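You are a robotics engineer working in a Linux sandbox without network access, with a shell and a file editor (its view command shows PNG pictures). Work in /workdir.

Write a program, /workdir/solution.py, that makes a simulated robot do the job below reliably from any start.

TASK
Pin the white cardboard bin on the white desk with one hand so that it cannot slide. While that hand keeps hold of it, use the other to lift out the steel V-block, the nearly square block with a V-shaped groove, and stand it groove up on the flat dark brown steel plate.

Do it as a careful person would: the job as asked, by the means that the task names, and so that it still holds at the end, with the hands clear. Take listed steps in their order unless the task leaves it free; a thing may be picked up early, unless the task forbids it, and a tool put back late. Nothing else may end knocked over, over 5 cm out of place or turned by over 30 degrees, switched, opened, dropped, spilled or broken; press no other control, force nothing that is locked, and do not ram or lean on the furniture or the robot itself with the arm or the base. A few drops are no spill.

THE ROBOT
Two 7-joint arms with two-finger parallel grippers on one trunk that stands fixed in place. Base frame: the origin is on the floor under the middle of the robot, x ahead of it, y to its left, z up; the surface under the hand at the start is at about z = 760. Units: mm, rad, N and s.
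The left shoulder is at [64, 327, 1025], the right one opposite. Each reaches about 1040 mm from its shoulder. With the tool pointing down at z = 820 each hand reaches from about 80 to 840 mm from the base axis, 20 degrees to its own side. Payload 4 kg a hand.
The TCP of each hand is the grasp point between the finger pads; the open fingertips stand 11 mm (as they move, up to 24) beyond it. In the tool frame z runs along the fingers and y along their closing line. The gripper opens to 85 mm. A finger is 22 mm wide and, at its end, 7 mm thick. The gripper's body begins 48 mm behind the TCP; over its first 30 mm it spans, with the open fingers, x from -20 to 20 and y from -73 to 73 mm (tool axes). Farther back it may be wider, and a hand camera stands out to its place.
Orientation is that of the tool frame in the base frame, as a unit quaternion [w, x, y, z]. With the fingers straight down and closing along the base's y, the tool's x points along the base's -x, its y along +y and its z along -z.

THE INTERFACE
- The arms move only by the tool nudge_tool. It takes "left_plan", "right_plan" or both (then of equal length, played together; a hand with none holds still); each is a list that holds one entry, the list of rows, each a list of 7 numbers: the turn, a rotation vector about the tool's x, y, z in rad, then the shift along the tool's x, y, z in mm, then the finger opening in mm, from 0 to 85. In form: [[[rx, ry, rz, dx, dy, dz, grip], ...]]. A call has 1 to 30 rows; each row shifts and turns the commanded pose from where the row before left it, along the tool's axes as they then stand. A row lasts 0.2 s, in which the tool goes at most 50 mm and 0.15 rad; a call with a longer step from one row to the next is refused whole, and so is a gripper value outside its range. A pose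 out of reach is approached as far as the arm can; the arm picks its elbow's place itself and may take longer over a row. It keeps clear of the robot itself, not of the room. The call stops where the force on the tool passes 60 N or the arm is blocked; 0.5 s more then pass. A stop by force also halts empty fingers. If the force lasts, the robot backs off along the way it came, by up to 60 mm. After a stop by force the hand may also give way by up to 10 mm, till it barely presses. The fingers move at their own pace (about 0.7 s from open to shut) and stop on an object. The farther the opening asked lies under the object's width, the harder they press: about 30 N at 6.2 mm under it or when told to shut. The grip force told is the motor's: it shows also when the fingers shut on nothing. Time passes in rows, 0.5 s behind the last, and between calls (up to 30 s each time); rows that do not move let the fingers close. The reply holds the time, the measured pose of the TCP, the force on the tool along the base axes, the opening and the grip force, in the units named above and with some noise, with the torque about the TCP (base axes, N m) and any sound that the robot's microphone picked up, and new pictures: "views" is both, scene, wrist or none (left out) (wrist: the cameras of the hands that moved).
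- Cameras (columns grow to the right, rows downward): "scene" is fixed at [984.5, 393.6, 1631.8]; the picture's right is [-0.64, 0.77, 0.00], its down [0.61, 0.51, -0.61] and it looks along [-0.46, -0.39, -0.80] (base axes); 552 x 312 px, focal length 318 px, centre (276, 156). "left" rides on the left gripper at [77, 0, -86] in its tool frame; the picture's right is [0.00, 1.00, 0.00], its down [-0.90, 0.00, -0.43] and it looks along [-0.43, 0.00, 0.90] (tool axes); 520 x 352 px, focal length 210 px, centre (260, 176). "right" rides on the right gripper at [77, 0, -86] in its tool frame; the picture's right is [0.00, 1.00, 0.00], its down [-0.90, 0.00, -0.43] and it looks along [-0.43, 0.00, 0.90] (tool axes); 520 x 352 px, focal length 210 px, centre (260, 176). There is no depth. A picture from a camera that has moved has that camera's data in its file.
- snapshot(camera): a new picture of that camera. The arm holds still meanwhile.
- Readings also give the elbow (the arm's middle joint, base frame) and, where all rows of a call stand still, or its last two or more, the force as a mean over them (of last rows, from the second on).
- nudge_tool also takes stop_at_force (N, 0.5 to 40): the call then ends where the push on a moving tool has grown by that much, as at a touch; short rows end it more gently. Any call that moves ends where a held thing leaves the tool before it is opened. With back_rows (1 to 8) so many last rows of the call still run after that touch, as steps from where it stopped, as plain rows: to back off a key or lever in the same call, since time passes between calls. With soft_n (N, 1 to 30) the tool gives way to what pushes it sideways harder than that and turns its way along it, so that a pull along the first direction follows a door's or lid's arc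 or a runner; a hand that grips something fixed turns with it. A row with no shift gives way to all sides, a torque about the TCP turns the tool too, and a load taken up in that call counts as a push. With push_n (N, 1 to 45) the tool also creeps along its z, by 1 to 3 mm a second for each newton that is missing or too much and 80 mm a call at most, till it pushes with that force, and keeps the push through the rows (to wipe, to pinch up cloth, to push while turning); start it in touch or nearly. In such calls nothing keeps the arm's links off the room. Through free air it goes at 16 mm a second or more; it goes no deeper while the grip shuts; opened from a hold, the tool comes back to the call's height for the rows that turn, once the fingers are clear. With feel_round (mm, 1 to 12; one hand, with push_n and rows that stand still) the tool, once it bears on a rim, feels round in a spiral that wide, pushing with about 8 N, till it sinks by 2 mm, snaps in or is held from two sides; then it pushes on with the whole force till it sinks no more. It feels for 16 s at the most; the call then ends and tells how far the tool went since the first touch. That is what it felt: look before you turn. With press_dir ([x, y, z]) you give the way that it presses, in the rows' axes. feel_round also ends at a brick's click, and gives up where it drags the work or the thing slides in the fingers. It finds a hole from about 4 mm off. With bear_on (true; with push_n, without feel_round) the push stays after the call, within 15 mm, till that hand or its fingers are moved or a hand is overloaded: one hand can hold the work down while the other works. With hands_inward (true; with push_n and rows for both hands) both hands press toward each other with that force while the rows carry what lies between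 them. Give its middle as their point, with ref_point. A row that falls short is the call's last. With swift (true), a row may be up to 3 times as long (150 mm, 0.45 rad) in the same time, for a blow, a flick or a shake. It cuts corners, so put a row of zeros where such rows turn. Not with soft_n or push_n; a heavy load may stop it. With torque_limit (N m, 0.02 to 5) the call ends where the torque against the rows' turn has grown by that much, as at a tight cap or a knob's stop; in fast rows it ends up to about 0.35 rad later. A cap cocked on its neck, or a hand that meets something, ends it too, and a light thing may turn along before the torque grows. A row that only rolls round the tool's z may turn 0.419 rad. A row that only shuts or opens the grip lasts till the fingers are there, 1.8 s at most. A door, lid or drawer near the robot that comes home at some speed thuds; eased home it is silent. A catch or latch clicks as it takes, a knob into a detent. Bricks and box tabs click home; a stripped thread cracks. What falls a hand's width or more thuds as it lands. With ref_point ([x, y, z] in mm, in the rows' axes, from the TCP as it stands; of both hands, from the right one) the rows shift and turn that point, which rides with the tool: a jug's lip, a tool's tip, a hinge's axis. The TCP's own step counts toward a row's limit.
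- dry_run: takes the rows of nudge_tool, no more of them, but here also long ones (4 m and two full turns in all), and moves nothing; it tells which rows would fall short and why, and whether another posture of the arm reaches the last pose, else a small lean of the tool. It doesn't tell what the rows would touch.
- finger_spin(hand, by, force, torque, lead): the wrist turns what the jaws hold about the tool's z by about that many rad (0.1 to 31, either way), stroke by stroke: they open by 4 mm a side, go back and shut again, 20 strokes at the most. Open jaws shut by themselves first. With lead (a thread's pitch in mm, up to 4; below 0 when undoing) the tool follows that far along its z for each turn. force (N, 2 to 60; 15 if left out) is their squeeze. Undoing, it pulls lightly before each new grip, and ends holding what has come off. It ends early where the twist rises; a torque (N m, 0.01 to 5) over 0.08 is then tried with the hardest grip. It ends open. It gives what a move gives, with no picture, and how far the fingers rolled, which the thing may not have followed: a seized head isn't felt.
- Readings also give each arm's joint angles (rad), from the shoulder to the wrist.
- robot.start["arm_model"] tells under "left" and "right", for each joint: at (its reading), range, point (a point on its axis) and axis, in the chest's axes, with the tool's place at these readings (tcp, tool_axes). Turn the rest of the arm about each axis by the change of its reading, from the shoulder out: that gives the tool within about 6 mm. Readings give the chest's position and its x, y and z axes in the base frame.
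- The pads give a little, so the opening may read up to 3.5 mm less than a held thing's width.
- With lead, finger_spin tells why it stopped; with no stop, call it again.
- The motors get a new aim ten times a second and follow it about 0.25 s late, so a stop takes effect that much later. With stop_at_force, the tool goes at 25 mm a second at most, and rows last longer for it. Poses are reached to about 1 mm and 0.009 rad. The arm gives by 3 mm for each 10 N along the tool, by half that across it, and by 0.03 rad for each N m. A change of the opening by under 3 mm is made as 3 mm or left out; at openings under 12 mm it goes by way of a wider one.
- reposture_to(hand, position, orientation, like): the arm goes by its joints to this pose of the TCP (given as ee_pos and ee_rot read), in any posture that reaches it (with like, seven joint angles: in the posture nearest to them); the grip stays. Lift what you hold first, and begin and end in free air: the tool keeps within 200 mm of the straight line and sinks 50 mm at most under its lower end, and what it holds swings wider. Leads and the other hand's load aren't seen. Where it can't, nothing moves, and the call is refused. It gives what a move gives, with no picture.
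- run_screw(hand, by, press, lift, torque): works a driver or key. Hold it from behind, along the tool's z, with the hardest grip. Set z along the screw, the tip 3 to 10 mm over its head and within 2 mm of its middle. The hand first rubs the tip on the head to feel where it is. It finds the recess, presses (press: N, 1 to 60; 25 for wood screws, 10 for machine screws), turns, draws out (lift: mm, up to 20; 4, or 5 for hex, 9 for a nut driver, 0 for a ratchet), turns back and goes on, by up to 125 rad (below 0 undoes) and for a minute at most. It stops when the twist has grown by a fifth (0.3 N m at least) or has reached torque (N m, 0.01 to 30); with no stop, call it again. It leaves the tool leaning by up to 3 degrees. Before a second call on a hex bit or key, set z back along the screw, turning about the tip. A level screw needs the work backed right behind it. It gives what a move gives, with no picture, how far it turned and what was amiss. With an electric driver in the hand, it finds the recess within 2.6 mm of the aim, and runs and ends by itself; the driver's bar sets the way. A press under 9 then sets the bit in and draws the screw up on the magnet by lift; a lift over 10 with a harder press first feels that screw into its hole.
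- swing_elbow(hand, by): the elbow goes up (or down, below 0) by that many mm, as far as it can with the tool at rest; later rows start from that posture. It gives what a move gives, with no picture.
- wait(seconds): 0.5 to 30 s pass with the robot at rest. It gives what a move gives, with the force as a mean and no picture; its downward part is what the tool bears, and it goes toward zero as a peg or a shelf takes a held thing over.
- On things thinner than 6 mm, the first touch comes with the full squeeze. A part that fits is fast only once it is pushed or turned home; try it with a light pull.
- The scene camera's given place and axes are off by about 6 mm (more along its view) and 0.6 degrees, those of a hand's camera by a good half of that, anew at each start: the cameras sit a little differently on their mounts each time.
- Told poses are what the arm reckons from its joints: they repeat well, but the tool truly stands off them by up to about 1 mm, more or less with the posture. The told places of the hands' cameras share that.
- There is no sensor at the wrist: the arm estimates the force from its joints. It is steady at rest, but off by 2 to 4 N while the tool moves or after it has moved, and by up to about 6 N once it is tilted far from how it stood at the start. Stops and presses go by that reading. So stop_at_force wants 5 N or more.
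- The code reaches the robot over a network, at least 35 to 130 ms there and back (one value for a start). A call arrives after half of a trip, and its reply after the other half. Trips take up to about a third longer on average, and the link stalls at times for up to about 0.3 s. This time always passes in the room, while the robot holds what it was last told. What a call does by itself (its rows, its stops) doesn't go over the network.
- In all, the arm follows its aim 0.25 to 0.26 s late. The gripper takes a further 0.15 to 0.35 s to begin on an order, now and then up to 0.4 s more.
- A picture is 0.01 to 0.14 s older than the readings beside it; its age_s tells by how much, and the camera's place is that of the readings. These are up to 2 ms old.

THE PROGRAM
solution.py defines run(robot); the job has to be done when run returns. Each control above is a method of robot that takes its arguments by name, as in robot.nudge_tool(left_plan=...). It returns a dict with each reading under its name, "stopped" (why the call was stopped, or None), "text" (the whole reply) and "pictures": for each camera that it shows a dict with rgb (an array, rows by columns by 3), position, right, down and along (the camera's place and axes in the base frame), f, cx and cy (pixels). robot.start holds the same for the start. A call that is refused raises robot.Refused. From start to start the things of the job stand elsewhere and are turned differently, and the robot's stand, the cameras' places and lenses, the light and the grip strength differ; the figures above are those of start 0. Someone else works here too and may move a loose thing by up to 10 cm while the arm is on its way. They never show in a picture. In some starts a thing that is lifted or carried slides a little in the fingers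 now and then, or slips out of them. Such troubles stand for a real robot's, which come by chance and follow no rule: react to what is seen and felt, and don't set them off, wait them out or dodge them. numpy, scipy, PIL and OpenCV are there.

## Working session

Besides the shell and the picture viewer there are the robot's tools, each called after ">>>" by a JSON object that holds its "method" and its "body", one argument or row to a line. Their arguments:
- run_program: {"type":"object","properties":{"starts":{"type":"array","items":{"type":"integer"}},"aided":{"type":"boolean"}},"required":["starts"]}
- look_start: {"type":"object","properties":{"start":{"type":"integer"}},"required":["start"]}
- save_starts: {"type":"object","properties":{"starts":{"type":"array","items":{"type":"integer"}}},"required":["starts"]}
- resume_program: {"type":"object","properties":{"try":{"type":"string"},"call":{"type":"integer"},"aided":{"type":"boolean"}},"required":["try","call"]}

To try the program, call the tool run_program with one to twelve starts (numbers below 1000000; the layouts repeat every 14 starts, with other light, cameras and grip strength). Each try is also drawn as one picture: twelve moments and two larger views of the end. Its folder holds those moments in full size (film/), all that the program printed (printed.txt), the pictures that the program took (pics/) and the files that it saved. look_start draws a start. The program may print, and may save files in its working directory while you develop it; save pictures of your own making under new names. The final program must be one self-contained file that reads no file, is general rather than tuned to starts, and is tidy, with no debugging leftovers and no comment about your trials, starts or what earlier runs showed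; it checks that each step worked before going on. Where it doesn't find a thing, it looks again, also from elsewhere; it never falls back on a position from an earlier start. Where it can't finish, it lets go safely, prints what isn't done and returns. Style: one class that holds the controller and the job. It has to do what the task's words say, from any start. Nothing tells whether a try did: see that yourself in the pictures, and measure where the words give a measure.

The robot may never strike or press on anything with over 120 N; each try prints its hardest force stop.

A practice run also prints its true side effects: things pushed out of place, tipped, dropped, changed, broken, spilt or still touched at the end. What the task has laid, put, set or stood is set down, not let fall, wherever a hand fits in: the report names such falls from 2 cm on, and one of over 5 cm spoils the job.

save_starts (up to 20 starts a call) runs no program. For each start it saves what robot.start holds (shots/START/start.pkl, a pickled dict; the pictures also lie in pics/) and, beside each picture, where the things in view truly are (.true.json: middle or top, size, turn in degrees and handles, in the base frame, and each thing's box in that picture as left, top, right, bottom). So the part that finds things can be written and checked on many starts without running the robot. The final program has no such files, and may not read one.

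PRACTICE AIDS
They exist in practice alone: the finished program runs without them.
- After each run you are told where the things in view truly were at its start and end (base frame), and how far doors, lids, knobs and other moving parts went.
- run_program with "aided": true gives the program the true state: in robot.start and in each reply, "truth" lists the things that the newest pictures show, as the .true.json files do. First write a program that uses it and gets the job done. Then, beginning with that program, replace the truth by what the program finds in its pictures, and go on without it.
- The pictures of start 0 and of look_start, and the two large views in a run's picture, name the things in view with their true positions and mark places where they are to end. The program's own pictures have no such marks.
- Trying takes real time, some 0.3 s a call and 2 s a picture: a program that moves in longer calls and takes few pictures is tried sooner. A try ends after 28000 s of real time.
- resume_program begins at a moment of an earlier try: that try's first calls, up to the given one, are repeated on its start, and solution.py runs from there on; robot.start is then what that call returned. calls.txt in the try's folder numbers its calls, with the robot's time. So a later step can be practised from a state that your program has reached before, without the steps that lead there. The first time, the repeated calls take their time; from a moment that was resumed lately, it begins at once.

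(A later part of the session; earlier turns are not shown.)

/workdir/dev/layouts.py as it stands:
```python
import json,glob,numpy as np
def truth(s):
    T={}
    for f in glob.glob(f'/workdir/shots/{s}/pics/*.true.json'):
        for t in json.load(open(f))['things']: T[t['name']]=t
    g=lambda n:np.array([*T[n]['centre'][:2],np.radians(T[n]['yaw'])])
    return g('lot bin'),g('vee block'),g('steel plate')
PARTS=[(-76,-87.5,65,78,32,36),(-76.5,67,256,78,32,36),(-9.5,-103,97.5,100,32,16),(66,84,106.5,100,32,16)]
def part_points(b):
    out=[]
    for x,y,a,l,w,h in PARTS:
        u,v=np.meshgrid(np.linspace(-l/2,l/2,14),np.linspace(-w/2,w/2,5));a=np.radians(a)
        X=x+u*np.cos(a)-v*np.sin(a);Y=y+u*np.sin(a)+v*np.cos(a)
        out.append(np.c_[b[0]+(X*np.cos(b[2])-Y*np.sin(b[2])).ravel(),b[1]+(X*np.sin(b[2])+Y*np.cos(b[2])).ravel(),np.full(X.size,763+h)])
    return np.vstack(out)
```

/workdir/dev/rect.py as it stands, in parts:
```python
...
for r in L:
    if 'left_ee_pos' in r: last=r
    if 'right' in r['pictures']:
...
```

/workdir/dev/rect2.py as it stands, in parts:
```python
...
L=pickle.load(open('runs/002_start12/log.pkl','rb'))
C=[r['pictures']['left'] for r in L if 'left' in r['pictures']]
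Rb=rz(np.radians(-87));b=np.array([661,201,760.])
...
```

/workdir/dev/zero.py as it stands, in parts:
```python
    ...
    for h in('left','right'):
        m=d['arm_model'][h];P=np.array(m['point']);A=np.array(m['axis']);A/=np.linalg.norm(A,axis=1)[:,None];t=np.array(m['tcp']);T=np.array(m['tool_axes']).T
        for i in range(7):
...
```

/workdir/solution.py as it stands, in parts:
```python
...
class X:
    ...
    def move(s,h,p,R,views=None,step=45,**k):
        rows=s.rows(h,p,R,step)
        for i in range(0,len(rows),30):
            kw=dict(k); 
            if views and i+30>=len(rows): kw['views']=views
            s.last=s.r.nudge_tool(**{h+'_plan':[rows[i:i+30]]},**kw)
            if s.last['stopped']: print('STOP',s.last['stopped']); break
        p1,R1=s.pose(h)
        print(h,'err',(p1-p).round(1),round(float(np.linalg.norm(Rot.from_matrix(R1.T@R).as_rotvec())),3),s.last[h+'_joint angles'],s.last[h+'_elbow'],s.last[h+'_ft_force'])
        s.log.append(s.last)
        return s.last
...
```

```bash
cd /workdir; mkdir -p src; cat > src/a_head.py <<'EOF'
"""Pin the cardboard bin with one hand and stand the V-block on the steel plate with the other.

Lengths are in mm, angles in rad. A hand pose is [x, y, z, heading, tilt]: the fingers
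always close along a level line, the hand camera sits on the side that the heading points
to, and a positive tilt swings the fingers from straight down towards the heading.
A place on the desk is [x, y, yaw].
"""
from collections import namedtuple

import cv2
import numpy as np
from scipy import ndimage
from scipy.spatial import ConvexHull
from scipy.spatial.transform import Rotation

# The things of the job.
DESK_Z = 760.0
FLOOR_Z = DESK_Z + 3.0
BIN_HALF = np.array([121.5, 182.5])
BIN_HEIGHT, BIN_FRONT_HEIGHT, BIN_SLOPE_Y = 90.0, 45.0, -87.0
PLATE_HALF = np.array([100.0, 70.0])
PLATE_Z = DESK_Z + 6.0
BLOCK_HALF = np.array([25.0, 22.0, 18.0])
GROOVE_HALF, GROOVE_DEPTH = 17.0, 17.0

# The robot.
SIDE = {"left": 1.0, "right": -1.0}
OTHER = {"left": "right", "right": "left"}
SHOULDER = np.array([60.0, 330.0, 1024.8])
LINKS = np.array([[0, 0, 0], [0, 5.4, 0], [0, 6.4, 210.4], [0, -6.4, 210.4],
                  [0, -6.4, 208.4], [0, -0.2, 105.9], [0, -0.2, 167.5]])
UPPER_ARM, FOREARM, WRIST_TO_TCP, FLANGE_TO_TCP = 420.8, 314.3, 309.5, 142.0
JOINT_ENDS = np.array([3.05, 2.2, 3.05, 2.53, 3.05, 2.04, 3.05])
FULL_OPENING = 85.0
HAND_BALLS = np.array([(0, 0, 0, 26), (0, 35, -30, 30), (0, -35, -30, 30), (0, 42, -72, 30),
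                       (0, -42, -72, 30), (0, 0, -110, 45), (-42, 0, -103, 28), (84, 0, -100, 24),
                       (62, 24, -155, 30), (62, -24, -155, 30), (0, 0, -160, 42), (0, 0, -210, 42),
                       (0, 0, -260, 46), (0, 0, -309.5, 56)])
BALL_RADII = np.r_[HAND_BALLS[:, 3], [56, 46, 44, 46], [52, 50, 50, 52, 58, 68]].astype(np.float32)

# How the job is done.
QUARTER = np.pi / 2
TILTS = np.radians(np.arange(-50, 66, 5))
HEADINGS = np.radians(np.arange(-180, 180, 15))
SWIVELS = (0.2, 1.35)
FINGER_PLAY = 15.0
PIN_OPENING = 28.0
PIN_FORCE = 12.0
HOVER_Z = DESK_Z + BIN_HEIGHT + 50.0

Block = namedtuple("Block", "centre axes")
Scene = namedtuple("Scene", "bin plate parts")
Transfer = namedtuple("Transfer", "grasp release width final")
Plan = namedtuple("Plan", "cost picker pick_swivel pin pin_swivel transfer")


EOF
cat > src/b_kin.py <<'EOF'
# ---------------------------------------------------------------- geometry and kinematics

def rot_z(angle):
    c, s, o = np.cos(angle), np.sin(angle), np.zeros_like(angle, dtype=float)
    return np.stack([c, -s, o, s, c, o, o, o, o + 1], -1).reshape(np.shape(angle) + (3, 3))


def rot_y(angle):
    c, s, o = np.cos(angle), np.sin(angle), np.zeros_like(angle, dtype=float)
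    return np.stack([c, o, s, o, o + 1, o, -s, o, c], -1).reshape(np.shape(angle) + (3, 3))


def wrap(angle, period=2 * np.pi):
    return (angle + period / 2) % period - period / 2


def norm(vectors):
    return np.linalg.norm(vectors, axis=-1)


def grid(*axes):
    """All combinations of the given values, one a row."""
    return np.stack(np.meshgrid(*axes, indexing="ij"), -1).reshape(-1, len(axes)).astype(float)


def shortfall(value, ample, least):
    """A cost that is 0 from an ample value on, 1 at the least allowed one and steep beyond."""
    lack = np.maximum((value - ample) / (least - ample), 0.0)
    return np.where(lack > 1, 100 * lack, lack ** 2)


def to_world(place, points):
    """Points given relative to a place on the desk, in the base frame."""
    return np.asarray(points, float) @ rot_z(place[2]).T + [place[0], place[1], DESK_Z]


def to_local(place, points):
    return (np.asarray(points, float) - [place[0], place[1], DESK_Z]) @ rot_z(place[2])


def box_distance(offset, half):
    """Signed distance to a box of the given half sizes."""
    excess = np.abs(offset) - half
    return norm(np.maximum(excess, 0)) + np.minimum(excess.max(-1), 0)


def rectangle(half, height):
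    return np.array([[sx * half[0], sy * half[1], height]
                     for sx, sy in ((-1, -1), (1, -1), (1, 1), (-1, 1))])


def tool_axes(pose):
    return rot_z(pose[..., 3]) @ rot_y(-pose[..., 4]) * [1, -1, -1]


def at_height(pose, z):
    pose = np.array(pose, float)
    pose[..., 2] = z
    return pose


def joint_signs(hand):
    side = SIDE[hand]
    return np.array([-side, 1, side, 1, side, 1, side])


def arm_chain(hand, joints):
    """The joints' places and axes, the TCP and the tool's axes."""
    mirror, signs = np.array([1, SIDE[hand], 1]), joint_signs(hand)
    point, frame = SHOULDER * mirror, np.broadcast_to(np.eye(3), joints.shape[:-1] + (3, 3))
    points, axes = [], []
    for i, link in enumerate(LINKS * mirror):
        point = point + frame @ link
        points.append(point)
        axes.append(frame[..., 1 if i % 2 else 2] * signs[i])
        frame = frame @ (rot_y if i % 2 else rot_z)(joints[..., i] * signs[i])
    tcp = point + FLANGE_TO_TCP * frame[..., 2]
    return np.stack(points, -2), np.stack(axes, -2), tcp, frame * [-1, -1, 1]


def shoulder_to_wrist(hand, poses):
    return poses[..., :3] - WRIST_TO_TCP * tool_axes(poses)[..., 2] - SHOULDER * [1, SIDE[hand], 1]


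def arm_posture(hand, poses, swivel):
    """Joint angles for hand poses, with the elbow swung outwards from the top by swivel."""
    span = shoulder_to_wrist(hand, poses)
    length = norm(span)[..., None]
    ahead = span / length
    up = [0, 0, 1] - ahead * ahead[..., 2:]
    up /= norm(up)[..., None]
    along = np.clip((UPPER_ARM ** 2 - FOREARM ** 2 + length ** 2) / (2 * length), 0, UPPER_ARM - 0.1)
    aside = np.cos(swivel) * up + np.sin(swivel) * SIDE[hand] * np.cross(up, ahead)
    upper = along * ahead + np.sqrt(UPPER_ARM ** 2 - along ** 2) * aside
    axes, frame, angles = tool_axes(poses), np.eye(3), []
    for link in (upper, span - upper, axes[..., 2]):
        x, y, z = np.moveaxis(np.einsum("...i,...ij->...j", link, frame), -1, 0)
        angles += [np.arctan2(y, x), np.arctan2(np.hypot(x, y), z)]
        frame = frame @ rot_z(angles[-2]) @ rot_y(angles[-1])
    x, y, _ = np.moveaxis(np.einsum("...i,...ij->...j", -axes[..., 0], frame), -1, 0)
    return np.stack(angles + [np.arctan2(y, x)], -1) * joint_signs(hand)


def follow(hand, joints, paths):
    """Joint angles along paths (path, step, pose), changing as little as possible each step."""
    joints, wanted, result = np.tile(joints, (len(paths), 1)), tool_axes(paths), []
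    for step in range(paths.shape[1]):
        points, axes, tcp, frame = arm_chain(hand, joints)
        effect = np.concatenate([np.cross(axes, tcp[:, None] - points) / 1000, axes], -1)
        turn = np.cross(frame, wanted[:, step], axis=1).sum(2) / 2
        error = np.concatenate([(paths[:, step, :3] - tcp) / 1000, turn], -1)
        gram = effect.transpose(0, 2, 1) @ effect + 1e-4 * np.eye(6)
        joints = joints + (effect @ np.linalg.solve(gram, error[..., None]))[..., 0]
        result.append(joints)
    return np.stack(result, 1)


def strain(hand, poses, joints):
    """The cost of nearing full stretch, a joint's end or a straight wrist."""
    return (shortfall(norm(shoulder_to_wrist(hand, poses)), 700, 731)
            + shortfall((JOINT_ENDS - np.abs(joints)).min(-1), 0.3, 0.04)
            + shortfall(np.abs(joints[..., 5]), 0.5, 0.2))


def hand_balls(poses):
    return poses[..., None, :3] + HAND_BALLS[:, :3] @ np.swapaxes(tool_axes(poses), -1, -2)


def arm_balls(hand, joints):
    """Centres of the balls that cover hand, forearm and upper arm."""
    points, _, tcp, frame = arm_chain(hand, joints)
    shoulder, elbow, wrist = (points[..., i:i + 1, :] for i in (1, 3, 5))
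    return np.concatenate([tcp[..., None, :] + HAND_BALLS[:, :3] @ np.swapaxes(frame, -1, -2),
                           elbow + np.linspace(0.2, 0.8, 4)[:, None] * (wrist - elbow),
                           shoulder + np.linspace(0.3, 1, 6)[:, None] * (elbow - shoulder)], -2)


def arm_gaps(first, second):
    """Clearances between each arm of one list and each of another, both given as balls."""
    if len(first) > len(second):
        return arm_gaps(second, first).T
    others = (second.transpose(1, 0, 2).reshape(-1, 3) - SHOULDER).astype(np.float32)
    squares, gaps = (others ** 2).sum(1), np.empty((len(first), len(second)), np.float32)
    for i, balls in enumerate((first - SHOULDER).astype(np.float32)):
        apart = np.sqrt(np.abs((balls ** 2).sum(1)[:, None] + squares - 2 * balls @ others.T))
        nearest = (apart - BALL_RADII[:, None]).min(0).reshape(len(BALL_RADII), len(second))
        gaps[i] = (nearest - BALL_RADII[:, None]).min(0)
    return gaps


def gripper_boxes(opening):
    """Middles and half sizes of boxes that cover the hand's +y half, in the tool frame."""
    y = opening / 2
    swing = np.arccos((y - 5.7) / 57.5)
    out = 57.5 * np.sin(swing) - 44
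    knuckle = np.array([30.6 + 31.7 * np.cos(swing - 0.99), -83.5 + 31.7 * np.sin(swing - 0.99)])
    link = np.array([y + 25.7, out - 40]) - knuckle
    width = 7 + abs(link[0]) / 7
    spans = [(-11, 11, y, y + 8, out - 27, out + 11), (-19, 19, y + 1, y + 14, out - 42, out - 26),
             (-14, 14, y + 8, y + 32, out - 47, out - 30), (-20, 20, -26, max(y, 26), -70, -46),
             (-20, 20, -44, 44, -100, -68), (-38, 38, -22, 22, -310, -100),
             (-24, 24, -38, 38, -310, -100), (-58, -30, -19, 19, -124, -83),
             (65, 103, -16, 16, -118, -83), (30, 89, -47, 47, -168, -143)]
    spans += [(-8, 8, my - width, my + width, mz - 13, mz + 13)
              for my, mz in knuckle + np.outer([0.15, 0.5, 0.85], link)]
    spans = np.array(spans).reshape(-1, 3, 2)
    return spans.mean(2), np.diff(spans)[..., 0] / 2


def hand_gaps(poses, opening, points):
    """Clearance, up to 25 mm, between the hand at each pose and a cloud of points."""
    middles, halves = gripper_boxes(opening)
    gaps = []
    for pose, axes in zip(poses, tool_axes(poses)):
        local = (points - pose[:3]) @ axes
        local[:, 1] = np.abs(local[:, 1])
        local = local[(np.abs(local - [22, 0, -140]) < [106, 100, 190]).all(1)]
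        lowest = pose[2] + (middles @ axes[2] - halves @ np.abs(axes[2]))[1:].min()
        gaps.append(box_distance(local[:, None] - middles, halves).min(initial=min(25, lowest - DESK_Z)))
    return np.array(gaps)


def side_height(y):
    """Height of the bin's long walls, which slope down to the low front wall."""
    return np.interp(y, [-BIN_HALF[1], BIN_SLOPE_Y], [BIN_FRONT_HEIGHT, BIN_HEIGHT])


def obstacle_points(scene):
    """Points on the bin's walls and on the other parts in it."""
    half_x, half_y = BIN_HALF - 1.5
    rim = np.vstack([grid([-half_x, half_x], np.linspace(-half_y, half_y, 73)),
                     grid(np.linspace(-half_x, half_x, 49), [-half_y, 4 - half_y, half_y])])
    walls = np.vstack([np.c_[rim, side_height(rim[:, 1]) * share] for share in (1, 0.75, 0.5, 0.25)])
    return np.vstack([to_world(scene.bin, walls), scene.parts])


def room_gap(scene, balls, radii):
    """Clearance of balls from the desk and from the bin, taken as a solid."""
    gap = balls[..., 2] - DESK_Z
    if scene is not None:
        gap = np.minimum(gap, box_distance(to_local(scene.bin, balls), [*BIN_HALF, BIN_HEIGHT]))
    return (gap - radii).min(-1)


def inside(place, half, points, margin=0.0):
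    return box_distance(to_local(place, points)[..., :2], half) < -margin


EOF
cat > src/c_plan.py <<'EOF'
# ---------------------------------------------------------------- planning

def grip_poses(spots, headings, tilts):
    """Hand poses (spot, heading, tilt) that hold a block resting on spots [x, y, z]."""
    poses = np.zeros((len(spots), len(headings), len(tilts), 5))
    poses[..., :3] = np.asarray(spots)[:, None, None]
    poses[..., 3], poses[..., 4] = np.asarray(headings)[:, None], tilts
    poses[..., 2] += 5 + 13 * np.cos(tilts) + 11 * np.abs(np.sin(tilts))
    poses[..., :3] -= 8 * tool_axes(poses)[..., 2]
    return poses


def hover_poses(scene, poses):
    """Poses straight above the given ones from which the hand can travel freely."""
    near_bin = room_gap(scene, hand_balls(at_height(poses, poses[..., 2] + 45)), HAND_BALLS[:, 3]) < 15
    return at_height(poses, np.maximum(poses[..., 2] + 45, np.where(near_bin, HOVER_Z, 0)))


def foot_of(block):
    return block.centre - [0, 0, np.abs(block.axes[2]) @ BLOCK_HALF]


def block_grips(block):
    """(heading, width, tilt to add till the groove is up, by its faces?) for each way to grip."""
    grips = []
    groove = block.axes[:, 2]
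    lines = [(block.axes[:, i] * BLOCK_HALF[i], True) for i in (0, 1) if abs(block.axes[2, i]) < 0.5]
    if len(lines) == 2:
        lines += [(lines[0][0] + sign * lines[1][0], False) for sign in (1, -1)]
    for line, by_faces in lines:
        for heading in wrap(np.arctan2(line[1], line[0]) + np.array([QUARTER, -QUARTER])):
            lean = np.arctan2(groove[:2] @ [np.cos(heading), np.sin(heading)], groove[2])
            grips.append((heading, 2 * norm(line), int(np.round(lean / QUARTER)), by_faces))
    return grips


def free_spots(scene, block):
    """Spots where the block can be set down for a new grip."""
    foot = foot_of(block)
    if not inside(scene.bin, BIN_HALF, foot):
        return np.array([foot, [*scene.plate[:2], PLATE_Z]])
    spots = to_world(scene.bin, grid(np.arange(-60, 61, 10), np.arange(-120, 121, 10), [FLOOR_Z - DESK_Z]))
    room = norm(spots[:, None, :2] - obstacle_points(scene)[:, :2]).min(1)
    chosen = []
    while len(chosen) < 4 and room.max() > 46:
        chosen.append(spots[room.argmax()])
        room[norm(spots - chosen[-1]) < 28] = 0
    return np.array(chosen or [foot])


def pose_costs(scene, hand, swivel, poses, opening, pins):
    """The cost of each working pose of the picking hand beside each pinning arm."""
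    flat = poses.reshape(-1, 5)
    hovers = hover_poses(scene, flat)
    low, high = arm_posture(hand, flat, swivel), arm_posture(hand, hovers, swivel)
    own = 2 * np.maximum(strain(hand, flat, low), strain(hand, hovers, high)) + 0.5 * flat[:, 4] ** 2
    fit = own < 100
    own[fit] += 4 * shortfall(hand_gaps(flat[fit], opening, obstacle_points(scene)), 14, 3)
    fit = own < 100
    costs = np.full((len(flat), len(pins)), np.inf, np.float32)
    gaps = np.minimum(arm_gaps(arm_balls(hand, low[fit]), pins), arm_gaps(arm_balls(hand, high[fit]), pins))
    costs[fit] = own[fit, None] + 4 * shortfall(gaps, 90, 15)
    return costs.reshape(poses.shape[:-1] + (len(pins),))


def turned(costs, quarters):
    """Costs by tilt (second to last axis), looked up at that tilt plus so many quarter turns."""
    index = np.arange(len(TILTS)) + int(np.round(wrap(quarters * QUARTER) / (TILTS[1] - TILTS[0])))
    known = (index >= 0) & (index < len(TILTS))
    return np.where(known[:, None], costs[..., index % len(TILTS), :], np.inf)


def best_transfers(scene, block, hand, swivel, pins, regrip):
    """For each pinning arm, the cost of getting the block onto the plate and the first transfer.

    With regrip, the block is first set down once where a grip that reaches the plate fits.
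    """
    def costs_at(poses, width):
        return pose_costs(scene, hand, swivel, poses, width + FINGER_PLAY, pins)

    offsets = np.vstack([[0, 0], grid([-42, 42], [-16, 16])])
    places = grip_poses(to_world(scene.plate, np.c_[offsets, np.full(5, PLATE_Z - DESK_Z)]), HEADINGS, TILTS)
    place_costs = costs_at(places, 50) + (norm(offsets) / 45)[:, None, None, None]
    if regrip:
        to_plate = place_costs.min((0, 1))
        places = grip_poses(free_spots(scene, block), HEADINGS, TILTS)
        place_costs = costs_at(places, 54)
        onward = {lean: (place_costs + turned(to_plate, lean)).min(2) for lean in (-1, 0, 1)}
    best, transfers = np.full(len(pins), np.inf), [None] * len(pins)
    quarter = len(HEADINGS) // 4
    for heading, width, lean, by_faces in block_grips(block):
        grasps = grip_poses([foot_of(block)], [heading], TILTS)[0, 0]
        grasp_costs = costs_at(grasps, width) + (0 if by_faces else 2)
        ways = [(lean, place_costs)] if by_faces and not regrip else []
        for left in (-1, 0, 1) if regrip else ():
            if by_faces or left == lean:
                first = 0 if by_faces else quarter // 2
                later = np.min([np.roll(onward[-left if k == 2 else left], -first - k * quarter, 1)
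                                for k in range(0, 4, 2 if left else 1)], 0)
                ways.append((lean - left, place_costs + later[:, :, None] + 2))
        for quarters, end_costs in ways:
            totals = (grasp_costs + turned(end_costs, quarters)).reshape(-1, len(pins))
            for pin in np.flatnonzero(totals.min(0) < np.minimum(best, 100)):
                spot, way, tilt = np.unravel_index(totals[:, pin].argmin(), places.shape[:3])
                end_tilt = np.abs(TILTS - TILTS[tilt] - wrap(quarters * QUARTER)).argmin()
                best[pin] = totals[:, pin].min()
                transfers[pin] = Transfer(grasps[tilt], places[spot, way, end_tilt], width, not regrip)
    return best, transfers


def pin_poses(scene):
    """Hand poses that pinch the rim of one of the bin's walls."""
    half_x, half_y = BIN_HALF - 1.5
    tilts = np.radians(np.arange(-20, 61, 10))
    rim = np.vstack([grid([-half_x, half_x], np.linspace(-145, 145, 9), [-QUARTER, QUARTER], tilts),
                     grid(np.linspace(-84, 84, 7), [2 - half_y, half_y], [0, np.pi], tilts)])
    points = to_world(scene.bin, np.c_[rim[:, :2], side_height(rim[:, 1]) + 2])
    return np.c_[points, wrap(rim[:, 2] + scene.bin[2]), rim[:, 3]]


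def pin_options(scene, block, hand):
    """Pinning poses within the hand's reach, with their elbow swivels, costs and arms' balls."""
    poses = pin_poses(scene)
    swivels = np.repeat(SWIVELS, len(poses))
    poses = np.tile(poses, (len(SWIVELS), 1))
    hovers = at_height(poses, HOVER_Z)
    joints = arm_posture(hand, poses, swivels[:, None])
    costs = 2 * np.maximum(strain(hand, poses, joints),
                           strain(hand, hovers, arm_posture(hand, hovers, swivels[:, None])))
    costs += 0.5 * poses[:, 4] ** 2
    corners = block.centre + grid(*[[-1, 0, 1]] * 3) * BLOCK_HALF @ block.axes.T
    fit = costs < 100
    gaps = hand_gaps(poses[fit], PIN_OPENING, np.vstack([obstacle_points(scene), corners]))
    costs[fit] += 3 * shortfall(gaps, 13, 5)
    fit = costs < 100
    return poses[fit], swivels[fit], costs[fit], arm_balls(hand, joints[fit])


def rank_plans(scene, block):
    """Ways to share the job between the hands, the cheapest first."""
    plans = []
    options = {hand: pin_options(scene, block, OTHER[hand]) for hand in SIDE}
    for regrip in (False, True):
        for hand, (pins, swivels, pin_costs, balls) in options.items():
            for swivel in SWIVELS if len(pins) else ():
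                costs, transfers = best_transfers(scene, block, hand, swivel, balls, regrip)
                crossing = SIDE[hand] * (scene.plate[1] - pins[:, 1]) < 0
                costs = costs + pin_costs + 1.5 * crossing
                plans += [Plan(costs[i], hand, swivel, pins[i], swivels[i], transfers[i])
                          for i in np.argsort(costs)[:3] if costs[i] < 100]
        plans.sort(key=lambda plan: plan.cost)
        if plans and plans[0].cost < 4:
            break
    return plans


def path_length(poses):
    steps = np.diff(poses, axis=-2)
    return np.hypot(norm(steps[..., :3]), 250 * norm(steps[..., 3:]))


def trace(corners, steps):
    """Evenly spaced poses along each leg of paths (path, corner, pose)."""
    shares = np.arange(1, steps + 1)[:, None] / steps
    legs = corners[:, :-1, None] + shares * np.diff(corners, axis=1)[:, :, None]
    return legs.reshape(len(corners), -1, 5)


def find_path(scene, hand, joints, start, end, other_arm, loaded=False):
    """Corner poses of a clear path and the joint angles at its end, or None.

    Two corners between start and end are shifted at random and the best paths kept. A loaded
    hand also stays low and over the part of the desk that bin and plate span.
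    """
    def costs_of(corners):
        poses = trace(corners, 14)
        postures = follow(hand, joints, poses)
        balls = arm_balls(hand, postures)
        gaps = arm_gaps(balls.reshape(-1, len(BALL_RADII), 3), other_arm[None]).reshape(poses.shape[:2])
        risk = (strain(hand, poses, postures) + 3 * shortfall(gaps, 80, 8)
                + 2 * shortfall(room_gap(scene, balls, BALL_RADII), 24 if loaded else 45, 8))
        costs = risk.max(1) + risk.mean(1) + path_length(corners).sum(1) / 500
        if loaded:
            overhang = (poses[..., :2] @ hull[:, :2].T + hull[:, 2]).max((1, 2))
            costs += np.maximum(overhang + 30, 0) / 60 + (poses[..., 2] - DESK_Z).mean(1) / 80
        return costs, risk.max(1), postures[:, -1]

    if loaded:
        hull = ConvexHull(np.vstack([to_world(scene.bin, rectangle(BIN_HALF, 0)),
                                     to_world(scene.plate, rectangle(PLATE_HALF, 0))])[:, :2]).equations
    random = np.random.default_rng(0)
    turn = wrap(end[3] - start[3])
    for heading in start[3] + np.array([turn, turn - np.copysign(2 * np.pi, turn)]):
        kept = np.linspace(start, [*end[:3], heading, end[4]], 4)[None]
        for spread in (1, 0.8, 0.5, 0.3, 0.2, 0.1, 0.05):
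            corners = kept[np.arange(160) % len(kept)]
            shifts = random.normal(size=(160, 2, 5)) * random.random((160, 1, 1)) * [170, 170, 90, 0.6, 0.3]
            corners[len(kept):, 1:3] += spread * shifts[len(kept):]
            costs, risks, postures = costs_of(corners)
            order = np.argsort(costs)[:8]
            kept = corners[order]
        if risks[order[0]] < 100:
            return kept[0], postures[order[0]]
    return None


EOF
cat > dev/tplan.py <<'EOF'
import sys,time;sys.path.insert(0,'/workdir/dev')
for f in 'a_head b_kin c_plan'.split(): exec(open(f'/workdir/src/{f}.py').read())
from layouts import truth,part_points
np.set_printoptions(precision=0,suppress=True,linewidth=200)
def P(p): return np.r_[p[:3],np.degrees(p[3:])].round().astype(int).tolist()
for s in map(int,sys.argv[1:]):
    b,v,pl=truth(s);sc=Scene(b,pl,part_points(b));bl=Block(np.array([v[0],v[1],781.]),rot_z(v[2]))
    t=time.time();plans=rank_plans(sc,bl);print('== layout',s,len(plans),round(time.time()-t,1),'s')
    for p in plans[:1]:
        tr=p.transfer;O=OTHER[p.picker];ob=arm_balls(O,arm_posture(O,p.pin,p.pin_swivel))
        print(round(float(p.cost),1),p.picker,p.pick_swivel,'pin',P(p.pin),p.pin_swivel,'grasp',P(tr.grasp),round(tr.width),'gap',hand_gaps(tr.grasp[None],tr.width+FINGER_PLAY,obstacle_points(sc)),'rel',P(tr.release),tr.final)
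        if not tr.final:
            R=tool_axes(tr.release)@tool_axes(tr.grasp).T;bl=Block(tr.release[:3]+R@(bl.centre-tr.grasp[:3]),R@bl.axes)
            c,trs=best_transfers(sc,bl,p.picker,p.pick_swivel,ob[None],False);tr=trs[0];print('   then',c.tolist(),tr and (P(tr.grasp),P(tr.release)))
            if tr is None: continue
        a,e=hover_poses(sc,tr.grasp),hover_poses(sc,tr.release);t=time.time();q=arm_posture(p.picker,a,p.pick_swivel)
        r=find_path(sc,p.picker,q,a,e,ob,True)
        if r is None: print('   no path');continue
        B=arm_balls(p.picker,follow(p.picker,q,trace(r[0][None],30))[0])
        print('   path',[P(c) for c in r[0][1:3]],'armgap',arm_gaps(B,ob[None]).min().round(),'room',room_gap(sc,B,BALL_RADII).min().round(),round(time.time()-t,1),'s')
EOF
python3 dev/tplan.py $(seq 0 13)
```

```text
== layout 0 12 4.7 s
1.9 left 1.35 pin [598, 48, 852, -85, -20] 1.35 grasp [826, 204, 792, 29, 30] 44 gap [13.] rel [412, -197, 795, -75, 30] True
   path [[540, 192, 946, -37, 36], [347, -94, 871, -69, 43]] armgap 58.0 room 25.0 0.4 s
== layout 1 12 3.2 s
0.1 right 0.2 pin [657, 264, 852, -13, 0] 1.35 grasp [735, -5, 791, 10, 15] 50 gap [25.] rel [723, -257, 794, -90, 15] True
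   path [[689, -136, 902, -27, 13], [678, -244, 809, -81, 12]] armgap 152.0 room 23.0 0.4 s
== layout 2 3 2.9 s
13.7 left 0.2 pin [575, 359, 852, 51, 60] 1.35 grasp [831, 293, 792, -15, 25] 44 gap [11.] rel [817, 308, 792, 45, 25] False
   then [7.729780232088691] ([816, 306, 791, 45, 45], [795, -155, 794, -45, 45])
   path [[772, 105, 898, 13, 36], [772, -34, 823, -36, 37]] armgap 30.0 room 18.0 0.4 s
== layout 3 6 3.7 s
8.2 left 1.35 pin [839, 64, 852, 38, 40] 0.2 grasp [714, 275, 791, -118, 15] 50 gap [25.] rel [805, 243, 791, -30, 15] False
   then [3.305901288986206] ([800, 246, 788, -30, 60], [765, -280, 791, -15, 60])
   path [[639, 148, 928, -12, 59], [664, -111, 836, -37, 67]] armgap 55.0 room 25.0 0.4 s
== layout 4 6 3.3 s
3.1 left 0.2 pin [607, 189, 852, 15, 50] 0.2 grasp [725, 399, 792, 38, 25] 44 gap [11.] rel [604, -67, 795, -105, 25] True
   path [[824, 252, 903, -8, 25], [729, 1, 878, -63, 19]] armgap 68.0 room 24.0 0.3 s
== layout 5 18 5.4 s
4.7 left 0.2 pin [592, 83, 825, 21, 60] 0.2 grasp [648, 177, 792, -135, 30] 44 gap [13.] rel [751, -168, 795, -45, 30] True
   path [[708, 109, 895, -96, 24], [769, -28, 809, -72, 29]] armgap 66.0 room 20.0 0.4 s
== layout 6 16 2.9 s
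4.2 right 1.35 pin [670, 200, 852, 11, 30] 1.35 grasp [881, 171, 790, 35, 50] 44 gap [8.] rel [782, -161, 793, -30, 50] True
   path [[856, -39, 930, 13, 55], [814, -150, 809, -9, 48]] armgap 77.0 room 23.0 0.4 s
== layout 7 10 1.9 s
10.5 left 1.35 pin [858, -116, 825, 44, 30] 1.35 grasp [866, -10, 791, -23, 45] 50 gap [12.] rel [740, -273, 794, -15, 45] True
   path [[710, 21, 915, -53, 56], [694, -250, 821, -20, 57]] armgap 26.0 room 19.0 0.4 s
== layout 8 12 2.4 s
1.0 right 0.2 pin [695, 398, 852, 80, 0] 1.35 grasp [826, 162, 791, 14, 45] 50 gap [13.] rel [681, -120, 794, -60, 45] True
   path [[715, 26, 898, -13, 38], [689, -100, 808, -54, 40]] armgap 138.0 room 22.0 0.4 s
== layout 9 0 3.1 s
== layout 10 12 1.1 s
0.4 right 0.2 pin [722, 362, 852, -10, 0] 1.35 grasp [784, 101, 792, 13, 35] 50 gap [22.] rel [852, -158, 795, -30, 35] True
   path [[820, -52, 903, 4, 27], [846, -138, 832, -21, 33]] armgap 144.0 room 24.0 0.4 s
== layout 11 10 3.3 s
0.5 right 1.35 pin [435, 63, 852, 152, -20] 1.35 grasp [575, 260, 792, 86, 30] 44 gap [12.] rel [763, -224, 795, -60, 30] True
   path [[698, 74, 900, 32, 42], [806, -81, 813, -21, 41]] armgap 87.0 room 24.0 0.4 s
== layout 12 12 2.7 s
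1.9 right 0.2 pin [727, 325, 852, 3, 0] 0.2 grasp [602, 143, 791, 116, 10] 50 gap [12.] rel [753, -207, 794, -60, 10] True
   path [[598, -68, 884, 50, 9], [741, -158, 808, -15, 14]] armgap 106.0 room 19.0 0.4 s
== layout 13 12 2.3 s
0.7 right 1.35 pin [649, 297, 852, -161, 0] 1.35 grasp [855, 108, 791, 43, 45] 50 gap [13.] rel [367, -210, 794, 105, 45] True
   path [[700, 6, 899, 61, 45], [515, -65, 810, 86, 40]] armgap 150.0 room 23.0 0.4 s
```

```bash
cd /workdir; cat > dev/exec1.py <<'EOF'
import pickle
def P(p): return np.r_[p[:3],np.degrees(p[3:])].round().astype(int).tolist()
class Job:
    def __init__(s,robot):
        s.robot=robot;s.state=robot.start;s.grip={h:85. for h in SIDE};s.scene=None;s.T={};s.pics=[];s.note(robot.start,'start')
    def note(s,r,tag=''):
        if 'left_ee_pos' in r: s.state=r
        for t in r.get('truth',[]) if r['pictures'] else []:
            n=t['name']
            if n in('lot bin','vee block','steel plate'):
                o=s.T.get(n)
                if o and (norm(np.subtract(o['centre'],t['centre']))>1.5 or abs(o['yaw']-t['yaw'])>1): print('  ~',tag,s.state['time_s'],n,o['centre'],o['yaw'],'->',t['centre'],t['yaw'],t['tilt'])
                s.T[n]=t
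        for c,p in r['pictures'].items():
            s.pics.append(dict(p,cam=c,tag=tag,T=dict(s.T),truth=r.get('truth'),state={k:v for k,v in s.state.items() if k not in('pictures','text','truth')}))
        if r['stopped']: print('  STOP',tag,r['stopped'])
        for k in r:
            if not k.startswith(('left_','right_','chest','left joints','right joints')) and k not in('stopped','text','time_s','truth','pictures','taken','arm_model'): print('  KEY',k,r[k])
        return r
    def frame(s,h):
        q=s.state[h+'_ee_rot'];return np.array(s.state[h+'_ee_pos']),Rotation.from_quat([*q[1:],q[0]]).as_matrix()
    def pose(s,h):
        p,R=s.frame(h);a=np.arctan2(R[0,1],-R[1,1]);return np.r_[p,a,np.arctan2(R[2,0],-R[2,2])]
    def joints(s,h): return np.array(s.state[h+'_joint angles'])
    def move(s,h,corners,step=40,**k):
        C=np.vstack([s.pose(h),corners]);C[1:,3]+=C[0,3]+wrap(C[1,3]-C[0,3])-C[1,3]
        p,R=s.frame(h);rows=[]
        for a,b,l in zip(C[:-1],C[1:],path_length(C)):
            for x in np.linspace(a,b,int(l/min(step,35))+2)[1:]:
                A=tool_axes(x);rows.append([*Rotation.from_matrix(R.T@A).as_rotvec(),*(R.T@(x[:3]-p)),s.grip[h]]);p,R=x[:3],A
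        rows=np.array(rows).tolist()
        for i in range(0,len(rows),30):
            r=s.note(s.robot.nudge_tool(**{h+'_plan':[rows[i:i+30]]},**k),'move')
            if r['stopped']: break
        e=s.pose(h)-C[-1];e[3]=wrap(e[3])
        if norm(e[:3])>3 or norm(e[3:])>.03: print('  miss',h,P(e))
        return r
    def still(s,h,n,grip=None,**k):
        if grip is not None: s.grip[h]=float(grip)
        return s.note(s.robot.nudge_tool(**{h+'_plan':[[[0,0,0,0,0,0,s.grip[h]]]*n]},**k),'still')
    def travel(s,h,end,loaded=False):
        O=OTHER[h];r=find_path(s.scene,h,s.joints(h),s.pose(h),end,arm_balls(O,s.joints(O)),loaded)
        if r is None: raise RuntimeError(f'no path {h} {P(s.pose(h))} {P(end)}')
        x=s.move(h,r[0],25 if loaded else 40)
        if abs(r[1]-s.joints(h)).max()>.2: print('  joints differ',(r[1]-s.joints(h)).round(2))
        return x
    def reposture(s,h,pose,sw):
        q=Rotation.from_matrix(tool_axes(pose)).as_quat()
        s.note(s.robot.reposture_to(hand=h,position=pose[:3].tolist(),orientation=np.roll(q,1).tolist(),like=arm_posture(h,pose,sw).tolist()),'rep')
    def home(s,h): return np.array([560,340*SIDE[h],1040,0,.4])
    def snap(s,c,tag): return s.note(s.robot.snapshot(camera=c),tag)
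    def view(s,h,xy,H,back,side=0):
        d=np.array(xy[:2])-(SHOULDER*[1,SIDE[h],1])[:2];a=np.arctan2(d[1],d[0]);p=np.r_[xy[:2],FLOOR_Z+H,a,.45]
        p[:3]+=rot_z(a)@[-back,side,0]-tool_axes(p)@[77,0,-86];return p
    def model(s):
        g=lambda n:np.array([*s.T[n]['centre'][:2],np.radians(s.T[n]['yaw'])])
        s.scene=Scene(g('lot bin'),g('steel plate'),part_points(g('lot bin')));s.block=Block(np.array(s.T['vee block']['centre']),rot_z(g('vee block')[2]))
    def show(s,tag,h): print(tag,s.state['time_s'],P(s.pose(h)),s.state[h+'_ft_force'],s.state[h+'_opening'],s.state[h+'_finger_force'],'other',s.state[OTHER[h]+'_ft_force'])
    def run(s):
        for h in SIDE: s.reposture(h,s.home(h),1.35);s.snap(h,'home')
        s.snap('scene','home');s.model()
        s.travel('left',s.view('left',s.scene.bin,400,130));s.snap('left','bin')
        s.travel('left',s.view('left',s.block.centre,270,60,40));s.snap('left','block')
        s.travel('left',s.home('left'))
        s.travel('right',s.view('right',s.scene.plate,350,90));s.snap('right','plate')
        s.travel('right',s.home('right'));s.snap('scene','plan');s.model()
        plan=rank_plans(s.scene,s.block)[0];H=plan.picker;O=OTHER[H];print('plan',round(plan.cost,1),H,P(plan.pin))
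        s.reposture(H,s.home(H),plan.pick_swivel);s.reposture(O,s.home(O),plan.pin_swivel)
        s.travel(O,at_height(plan.pin,HOVER_Z+30));s.snap(O,'pinhover');s.snap('scene','pinhover')
        print('pin joints',(arm_posture(O,s.pose(O),plan.pin_swivel)-s.joints(O)).round(2))
        old=s.scene.bin;s.model()
        pin=np.r_[to_world(s.scene.bin,to_local(old,plan.pin[:3])),plan.pin[3]+s.scene.bin[2]-old[2],plan.pin[4]]
        s.grip[O]=PIN_OPENING;s.move(O,at_height(pin,HOVER_Z));s.move(O,at_height(pin,pin[2]+35));s.snap(O,'pinlow')
        s.move(O,pin,stop_at_force=10);s.show('down',O)
        s.still(O,1,0);s.show('pinched',O)
        s.still(O,4,push_n=PIN_FORCE,bear_on=True,press_dir=(s.frame(O)[1].T@[0,0,-1.]).tolist());s.show('pressed',O);s.snap(O,'pinned')
        for n in range(3):
            s.model();ob=arm_balls(O,s.joints(O))[None]
            (c0,t0),(c1,t1)=[best_transfers(s.scene,s.block,H,plan.pick_swivel,ob,r) for r in(False,True)];tr=t0[0] if c0[0]<=c1[0] else t1[0]
            print('transfer',c0,c1,P(tr.grasp),P(tr.release),tr.width)
            s.grip[H]=85.;s.travel(H,hover_poses(s.scene,tr.grasp));s.snap(H,'hover');s.snap('scene','hover')
            old=s.block;s.model()
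            if norm(old.centre-s.block.centre)>3: continue
            s.still(H,1,tr.width+FINGER_PLAY);s.move(H,at_height(tr.grasp,tr.grasp[2]+45),15);s.snap(H,'low')
            s.move(H,tr.grasp,stop_at_force=10);s.show('at grasp',H)
            s.still(H,1,0);s.show('gripped',H);s.snap(H,'gripped')
            r=s.move(H,hover_poses(s.scene,tr.grasp),15);s.show('lifted',H);s.snap(H,'lifted')
            if not r['stopped']:
                r=s.travel(H,hover_poses(s.scene,tr.release),True);s.show('carried',H);s.snap(H,'carried');s.snap('scene','carried')
            if r['stopped']:
                s.still(H,1,85);s.snap(H,'dropped');s.snap('scene','dropped');break
            s.move(H,at_height(tr.release,tr.release[2]+20),15)
            s.move(H,at_height(tr.release,tr.release[2]-6),2,stop_at_force=7);s.show('down',H)
            s.still(H,1,tr.width+FINGER_PLAY);s.move(H,hover_poses(s.scene,tr.release),15);s.snap(H,'placed')
            if tr.final: break
        s.travel(H,s.home(H));s.show('pin end',O)
        s.still(O,1,PIN_OPENING);s.move(O,at_height(pin,HOVER_Z+30),15);s.travel(O,s.home(O));s.snap('scene','end')
def run(robot):
    j=Job(robot)
    try: j.run()
    except Exception as e: print('EXC',repr(e))
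    pickle.dump(j.pics,open('pics.pkl','wb'))
    print(' '*1500)
EOF
(cat src/a_head.py src/b_kin.py src/c_plan.py; sed -n '/^PARTS/,$p' dev/layouts.py; cat dev/exec1.py) > solution.py; df -h /workdir | tail -1
```

```text
/dev/vda        252G  1.5G   80G   2% /
```

>>> {"method": "run_program", "body": {
  "starts": [1,3],
  "aided": true
}}

```text
start 1: the program ran to its end; ended at 90 s after 50 calls; force stops 0; side effects: none; picture: runs/005_start1/film.png
truly, at the start (base frame, mm): lot bin middle [698.0, 69.0, 805.0], turned -13.0 degrees; vee block middle [737.0, -5.0, 781.0], turned -80.0 degrees; steel plate middle [723.0, -259.0, 763.0], turned -6.0 degrees; chuck jaw middle [639.0, 151.0, 781.0], turned -117.0 degrees; chuck jaw middle [604.0, 1.0, 781.0], turned 52.0 degrees; strap clamp middle [665.0, -29.0, 771.0], turned 84.0 degrees; strap clamp middle [781.0, 135.0, 771.0], turned 93.0 degrees; shop towel middle [766.0, -466.0, 764.0], its own corners [[647.0, -384.0, 761.0], [646.0, -391.0, 762.0], [653.0, -390.0, 764.0], [658.0, -386.0, 765.0]], 27% lying open
truly, at the end (base frame, mm): lot bin middle [699.0, 69.0, 805.0], turned -13.0 degrees; vee block middle [723.0, -260.0, 784.0], turned -180.0 degrees; steel plate middle [723.0, -259.0, 763.0], turned -6.0 degrees; chuck jaw middle [639.0, 152.0, 781.0], turned -118.0 degrees; shop towel middle [766.0, -466.0, 764.0], its own corners [[647.0, -384.0, 761.0], [646.0, -391.0, 762.0], [653.0, -390.0, 764.0], [658.0, -386.0, 765.0]], 27% lying open; strap clamp middle [782.0, 135.0, 771.0], turned 93.0 degrees; strap clamp middle [665.0, -29.0, 771.0], turned 84.0 degrees; chuck jaw middle [604.0, 1.0, 781.0], turned 52.0 degrees
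 11.6]
lifted 66.1 [735, -4, 899, 10, 15] [0.0, 0.1, -7.0] 50.0 27.4 other [-0.7, -3.2, 10.9]
  ~ lifted 66.1 vee block [736.0, -3.0, 781.0] -80.0 -> [737.0, -4.0, 889.0] -80.0 0
carried 72.7 [722, -257, 841, -90, 15] [-1.2, -1.0, -5.9] 50.0 27.7 other [-0.3, -1.6, 13.7]
  ~ carried 72.7 vee block [737.0, -4.0, 889.0] -80.0 -> [722.0, -259.0, 832.0] 180.0 0
  STOP move stopped in row 14 (right hand): the force on the tool changed by as much as was asked; the commanded pose now lies on the row's line, as far along as the tool got
  KEY stopped in row 14 (right hand) the force on the tool changed by as much as was asked; the commanded pose now lies on the row's line, as far along as the tool got
  miss right [1, 0, 5, 0, 0]
down 77.3 [724, -257, 794, -90, 15] [-0.1, 0.6, -3.2] 50.0 28.3 other [-0.4, -1.5, 12.9]
  ~ placed 80.6 vee block [722.0, -259.0, 832.0] 180.0 -> [723.0, -260.0, 784.0] -180.0 0
pin end 84.7 [658, 263, 851, -13, 1] [-0.2, -1.4, 11.4] 5.9 27.2 other [2.4, 0.7, -0.6]

start 3: the program ran to its end; ended at 171 s after 90 calls; force stops 0; side effects: none; picture: runs/005_start3/film.png
truly, at the start (base frame, mm): lot bin middle [794.0, 258.0, 805.0], turned -142.0 degrees; vee block middle [713.0, 273.0, 781.0], turned 152.0 degrees; steel plate middle [772.0, -282.0, 763.0], turned 50.0 degrees; strap clamp middle [738.0, 345.0, 771.0], turned -44.0 degrees; chuck jaw middle [799.0, 374.0, 781.0], turned -77.0 degrees; shop towel middle [516.0, -366.0, 764.0], its own corners [[397.0, -284.0, 761.0], [396.0, -291.0, 762.0], [403.0, -290.0, 764.0], [408.0, -286.0, 765.0]], 27% lying open; strap clamp middle [794.0, 151.0, 771.0], turned -35.0 degrees
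truly, at the end (base frame, mm): lot bin middle [796.0, 257.0, 805.0], turned -141.0 degrees; vee block middle [809.0, 239.0, 781.0], turned -151.0 degrees; steel plate middle [772.0, -282.0, 763.0], turned 50.0 degrees; shop towel middle [516.0, -366.0, 764.0], its own corners [[397.0, -284.0, 761.0], [396.0, -291.0, 762.0], [403.0, -290.0, 764.0], [408.0, -286.0, 765.0]], 27% lying open; strap clamp middle [740.0, 344.0, 771.0], turned -44.0 degrees; chuck jaw middle [801.0, 373.0, 781.0], turned -76.0 degrees; strap clamp middle [796.0, 151.0, 771.0], turned -35.0 degrees; chuck jaw middle [897.0, 253.0, 781.0], turned 114.0 degrees
9] 50.0 33.0 other [-1.8, 0.0, 11.6]
  ~ lifted 137.8 vee block [809.0, 239.0, 785.0] 30.0 -> [808.0, 238.0, 890.0] 30.0 90
carried 148.3 [805, 248, 900, -59, 50] [-0.4, 0.2, -5.1] 50.0 32.4 other [0.2, 1.8, 12.0]
  ~ carried 148.3 vee block [808.0, 238.0, 890.0] 30.0 -> [810.0, 240.0, 895.0] -150.0 0
  STOP move stopped in row 14 (left hand): the force on the tool changed by as much as was asked; the commanded pose now lies on the row's line, as far along as the tool got
  KEY stopped in row 14 (left hand) the force on the tool changed by as much as was asked; the commanded pose now lies on the row's line, as far along as the tool got
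  miss left [-1, 0, 3, 0, 0]
down 154.2 [805, 248, 787, -60, 50] [0.2, -1.0, -1.7] 50.0 33.1 other [0.5, 2.5, 10.4]
  ~ placed 158.7 vee block [810.0, 240.0, 895.0] -150.0 -> [809.0, 239.0, 781.0] -151.0 0
pin end 163.1 [843, 66, 847, 38, 42] [-0.3, 1.4, 10.5] 6.1 32.8 other [-0.1, -1.2, -0.4]
  miss right [-5, 4, -7, 0, 0]
  miss right [0, 1, 3, 0, 0]
```

```bash
cd /workdir; for d in $(ls -d runs/* | tail -2); do echo == $d; sed 's/ *$//' $d/printed.txt | cut -c1-250; done
```

```text
== runs/005_start1
plan 0.1 right [657, 264, 852, -13, 0]
pin joints [-0.03 -0.01 -0.04  0.03  0.01  0.03 -0.01]
down 48.1 [657, 264, 852, -13, 0] [1.1, -1.8, 0.9] 28.0 0.0 other [0.5, -0.8, -1.2]
pinched 49.5 [657, 263, 852, -13, 0] [2.5, -4.7, 0.9] 5.9 27.3 other [0.1, -1.0, -1.0]
pressed 50.8 [657, 263, 852, -13, 0] [-0.3, -3.9, 11.3] 5.9 27.5 other [0.4, -1.3, -0.9]
transfer [0.06853892] [2.13707784] [735, -4, 791, 10, 15] [723, -257, 794, -90, 15] 50.0
at grasp 62.1 [735, -4, 791, 10, 15] [0.4, 1.3, 0.3] 65.1 0.1 other [-0.6, -3.2, 11.4]
gripped 64.0 [734, -4, 791, 10, 15] [1.4, -0.3, -0.9] 50.0 27.7 other [-0.5, -3.0, 11.6]
lifted 66.1 [735, -4, 899, 10, 15] [0.0, 0.1, -7.0] 50.0 27.4 other [-0.7, -3.2, 10.9]
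  ~ lifted 66.1 vee block [736.0, -3.0, 781.0] -80.0 -> [737.0, -4.0, 889.0] -80.0 0
carried 72.7 [722, -257, 841, -90, 15] [-1.2, -1.0, -5.9] 50.0 27.7 other [-0.3, -1.6, 13.7]
  ~ carried 72.7 vee block [737.0, -4.0, 889.0] -80.0 -> [722.0, -259.0, 832.0] 180.0 0
  STOP move stopped in row 14 (right hand): the force on the tool changed by as much as was asked; the commanded pose now lies on the row's line, as far along as the tool got
  KEY stopped in row 14 (right hand) the force on the tool changed by as much as was asked; the commanded pose now lies on the row's line, as far along as the tool got
  miss right [1, 0, 5, 0, 0]
down 77.3 [724, -257, 794, -90, 15] [-0.1, 0.6, -3.2] 50.0 28.3 other [-0.4, -1.5, 12.9]
  ~ placed 80.6 vee block [722.0, -259.0, 832.0] 180.0 -> [723.0, -260.0, 784.0] -180.0 0
pin end 84.7 [658, 263, 851, -13, 1] [-0.2, -1.4, 11.4] 5.9 27.2 other [2.4, 0.7, -0.6]

== runs/005_start3
plan 8.2 left [839, 64, 852, 38, 40]
pin joints [ 0.12 -0.07  0.48  0.02 -0.59 -0.05  0.23]
down 52.4 [839, 64, 852, 38, 40] [-0.1, -1.8, -2.0] 27.9 0.1 other [-1.6, -1.5, 0.1]
pinched 53.8 [838, 65, 852, 38, 40] [-0.7, 1.3, -1.5] 6.1 31.7 other [-1.6, -1.6, 0.2]
pressed 55.2 [838, 65, 852, 38, 41] [-7.6, -2.1, 10.7] 6.1 32.0 other [-1.6, -1.6, 0.1]
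transfer [inf] [7.10448904] [714, 275, 791, -118, 15] [805, 243, 791, -30, 15] 50.0
at grasp 67.4 [714, 275, 792, -118, 15] [0.3, 0.7, 1.7] 65.2 0.0 other [-6.2, -1.5, 11.6]
gripped 69.1 [714, 275, 791, -118, 15] [0.8, -0.3, 0.6] 50.0 32.4 other [-5.8, -1.1, 10.2]
lifted 71.4 [714, 275, 900, -118, 15] [0.2, -0.5, -4.9] 50.0 32.9 other [-5.8, -1.2, 10.6]
  ~ lifted 71.4 vee block [713.0, 272.0, 782.0] 152.0 -> [713.0, 272.0, 890.0] 152.0 0
carried 76.5 [805, 242, 900, -30, 15] [-0.4, -0.2, -5.2] 50.0 32.8 other [-5.2, -0.9, 11.0]
  ~ carried 76.5 vee block [713.0, 272.0, 890.0] 152.0 -> [807.0, 241.0, 890.0] -120.0 0
  STOP move stopped in row 14 (left hand): the force on the tool changed by as much as was asked; the commanded pose now lies on the row's line, as far along as the tool got
  KEY stopped in row 14 (left hand) the force on the tool changed by as much as was asked; the commanded pose now lies on the row's line, as far along as the tool got
  miss left [0, 1, 6, 0, 0]
down 82.1 [805, 244, 791, -30, 15] [-1.2, -0.3, -2.5] 50.0 32.8 other [-3.6, 0.5, 10.4]
  ~ placed 85.6 vee block [807.0, 241.0, 890.0] -120.0 -> [807.0, 242.0, 781.0] -119.0 0
transfer [4.4749074] [4.20836214] [803, 244, 791, 151, -40] [805, 248, 790, -60, 50] 50.0
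at grasp 98.3 [802, 246, 791, 151, -40] [-0.2, -0.8, 1.4] 65.2 0.1 other [-3.2, -0.8, 12.3]
gripped 100.0 [803, 245, 791, 151, -40] [1.0, -1.8, 2.3] 50.0 33.0 other [-2.3, 0.3, 11.8]
lifted 102.3 [802, 244, 900, 151, -40] [-1.3, 0.2, -6.3] 50.0 32.9 other [-2.2, 0.6, 11.0]
  ~ lifted 102.3 vee block [807.0, 242.0, 781.0] -120.0 -> [806.0, 241.0, 890.0] -120.0 0
carried 111.4 [805, 248, 899, -60, 50] [-0.9, -0.3, -5.5] 50.0 32.5 other [-1.8, -0.3, 12.1]
  ~ carried 111.4 vee block [806.0, 241.0, 890.0] -120.0 -> [809.0, 239.0, 893.0] 30.0 90
  STOP move stopped in row 14 (left hand): the force on the tool changed by as much as was asked; the commanded pose now lies on the row's line, as far along as the tool got
  KEY stopped in row 14 (left hand) the force on the tool changed by as much as was asked; the commanded pose now lies on the row's line, as far along as the tool got
  miss left [0, 0, 8, 0, 0]
down 116.9 [805, 248, 792, -60, 50] [1.5, 0.1, -2.8] 50.0 32.6 other [-2.6, -0.8, 12.5]
  ~ placed 120.3 vee block [809.0, 239.0, 893.0] 30.0 -> [809.0, 239.0, 785.0] 30.0 90
transfer [6.46057582] [4.05686919] [806, 243, 795, 120, -40] [806, 248, 790, -60, 50] 50.0
  joints differ [-0.05  0.12 -0.36  0.    0.43  0.08 -0.19]
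at grasp 133.9 [807, 243, 795, 120, -40] [-0.1, -0.7, 0.1] 65.2 0.1 other [1.1, 2.3, 11.0]
gripped 135.6 [806, 243, 795, 120, -40] [-2.3, 0.0, 1.0] 50.0 32.3 other [1.0, 2.7, 9.8]
lifted 137.8 [806, 243, 900, 120, -40] [2.2, 0.1, -5.9] 50.0 33.0 other [-1.8, 0.0, 11.6]
  ~ lifted 137.8 vee block [809.0, 239.0, 785.0] 30.0 -> [808.0, 238.0, 890.0] 30.0 90
carried 148.3 [805, 248, 900, -59, 50] [-0.4, 0.2, -5.1] 50.0 32.4 other [0.2, 1.8, 12.0]
  ~ carried 148.3 vee block [808.0, 238.0, 890.0] 30.0 -> [810.0, 240.0, 895.0] -150.0 0
  STOP move stopped in row 14 (left hand): the force on the tool changed by as much as was asked; the commanded pose now lies on the row's line, as far along as the tool got
  KEY stopped in row 14 (left hand) the force on the tool changed by as much as was asked; the commanded pose now lies on the row's line, as far along as the tool got
  miss left [-1, 0, 3, 0, 0]
down 154.2 [805, 248, 787, -60, 50] [0.2, -1.0, -1.7] 50.0 33.1 other [0.5, 2.5, 10.4]
  ~ placed 158.7 vee block [810.0, 240.0, 895.0] -150.0 -> [809.0, 239.0, 781.0] -151.0 0
pin end 163.1 [843, 66, 847, 38, 42] [-0.3, 1.4, 10.5] 6.1 32.8 other [-0.1, -1.2, -0.4]
  miss right [-5, 4, -7, 0, 0]
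  miss right [0, 1, 3, 0, 0]
```

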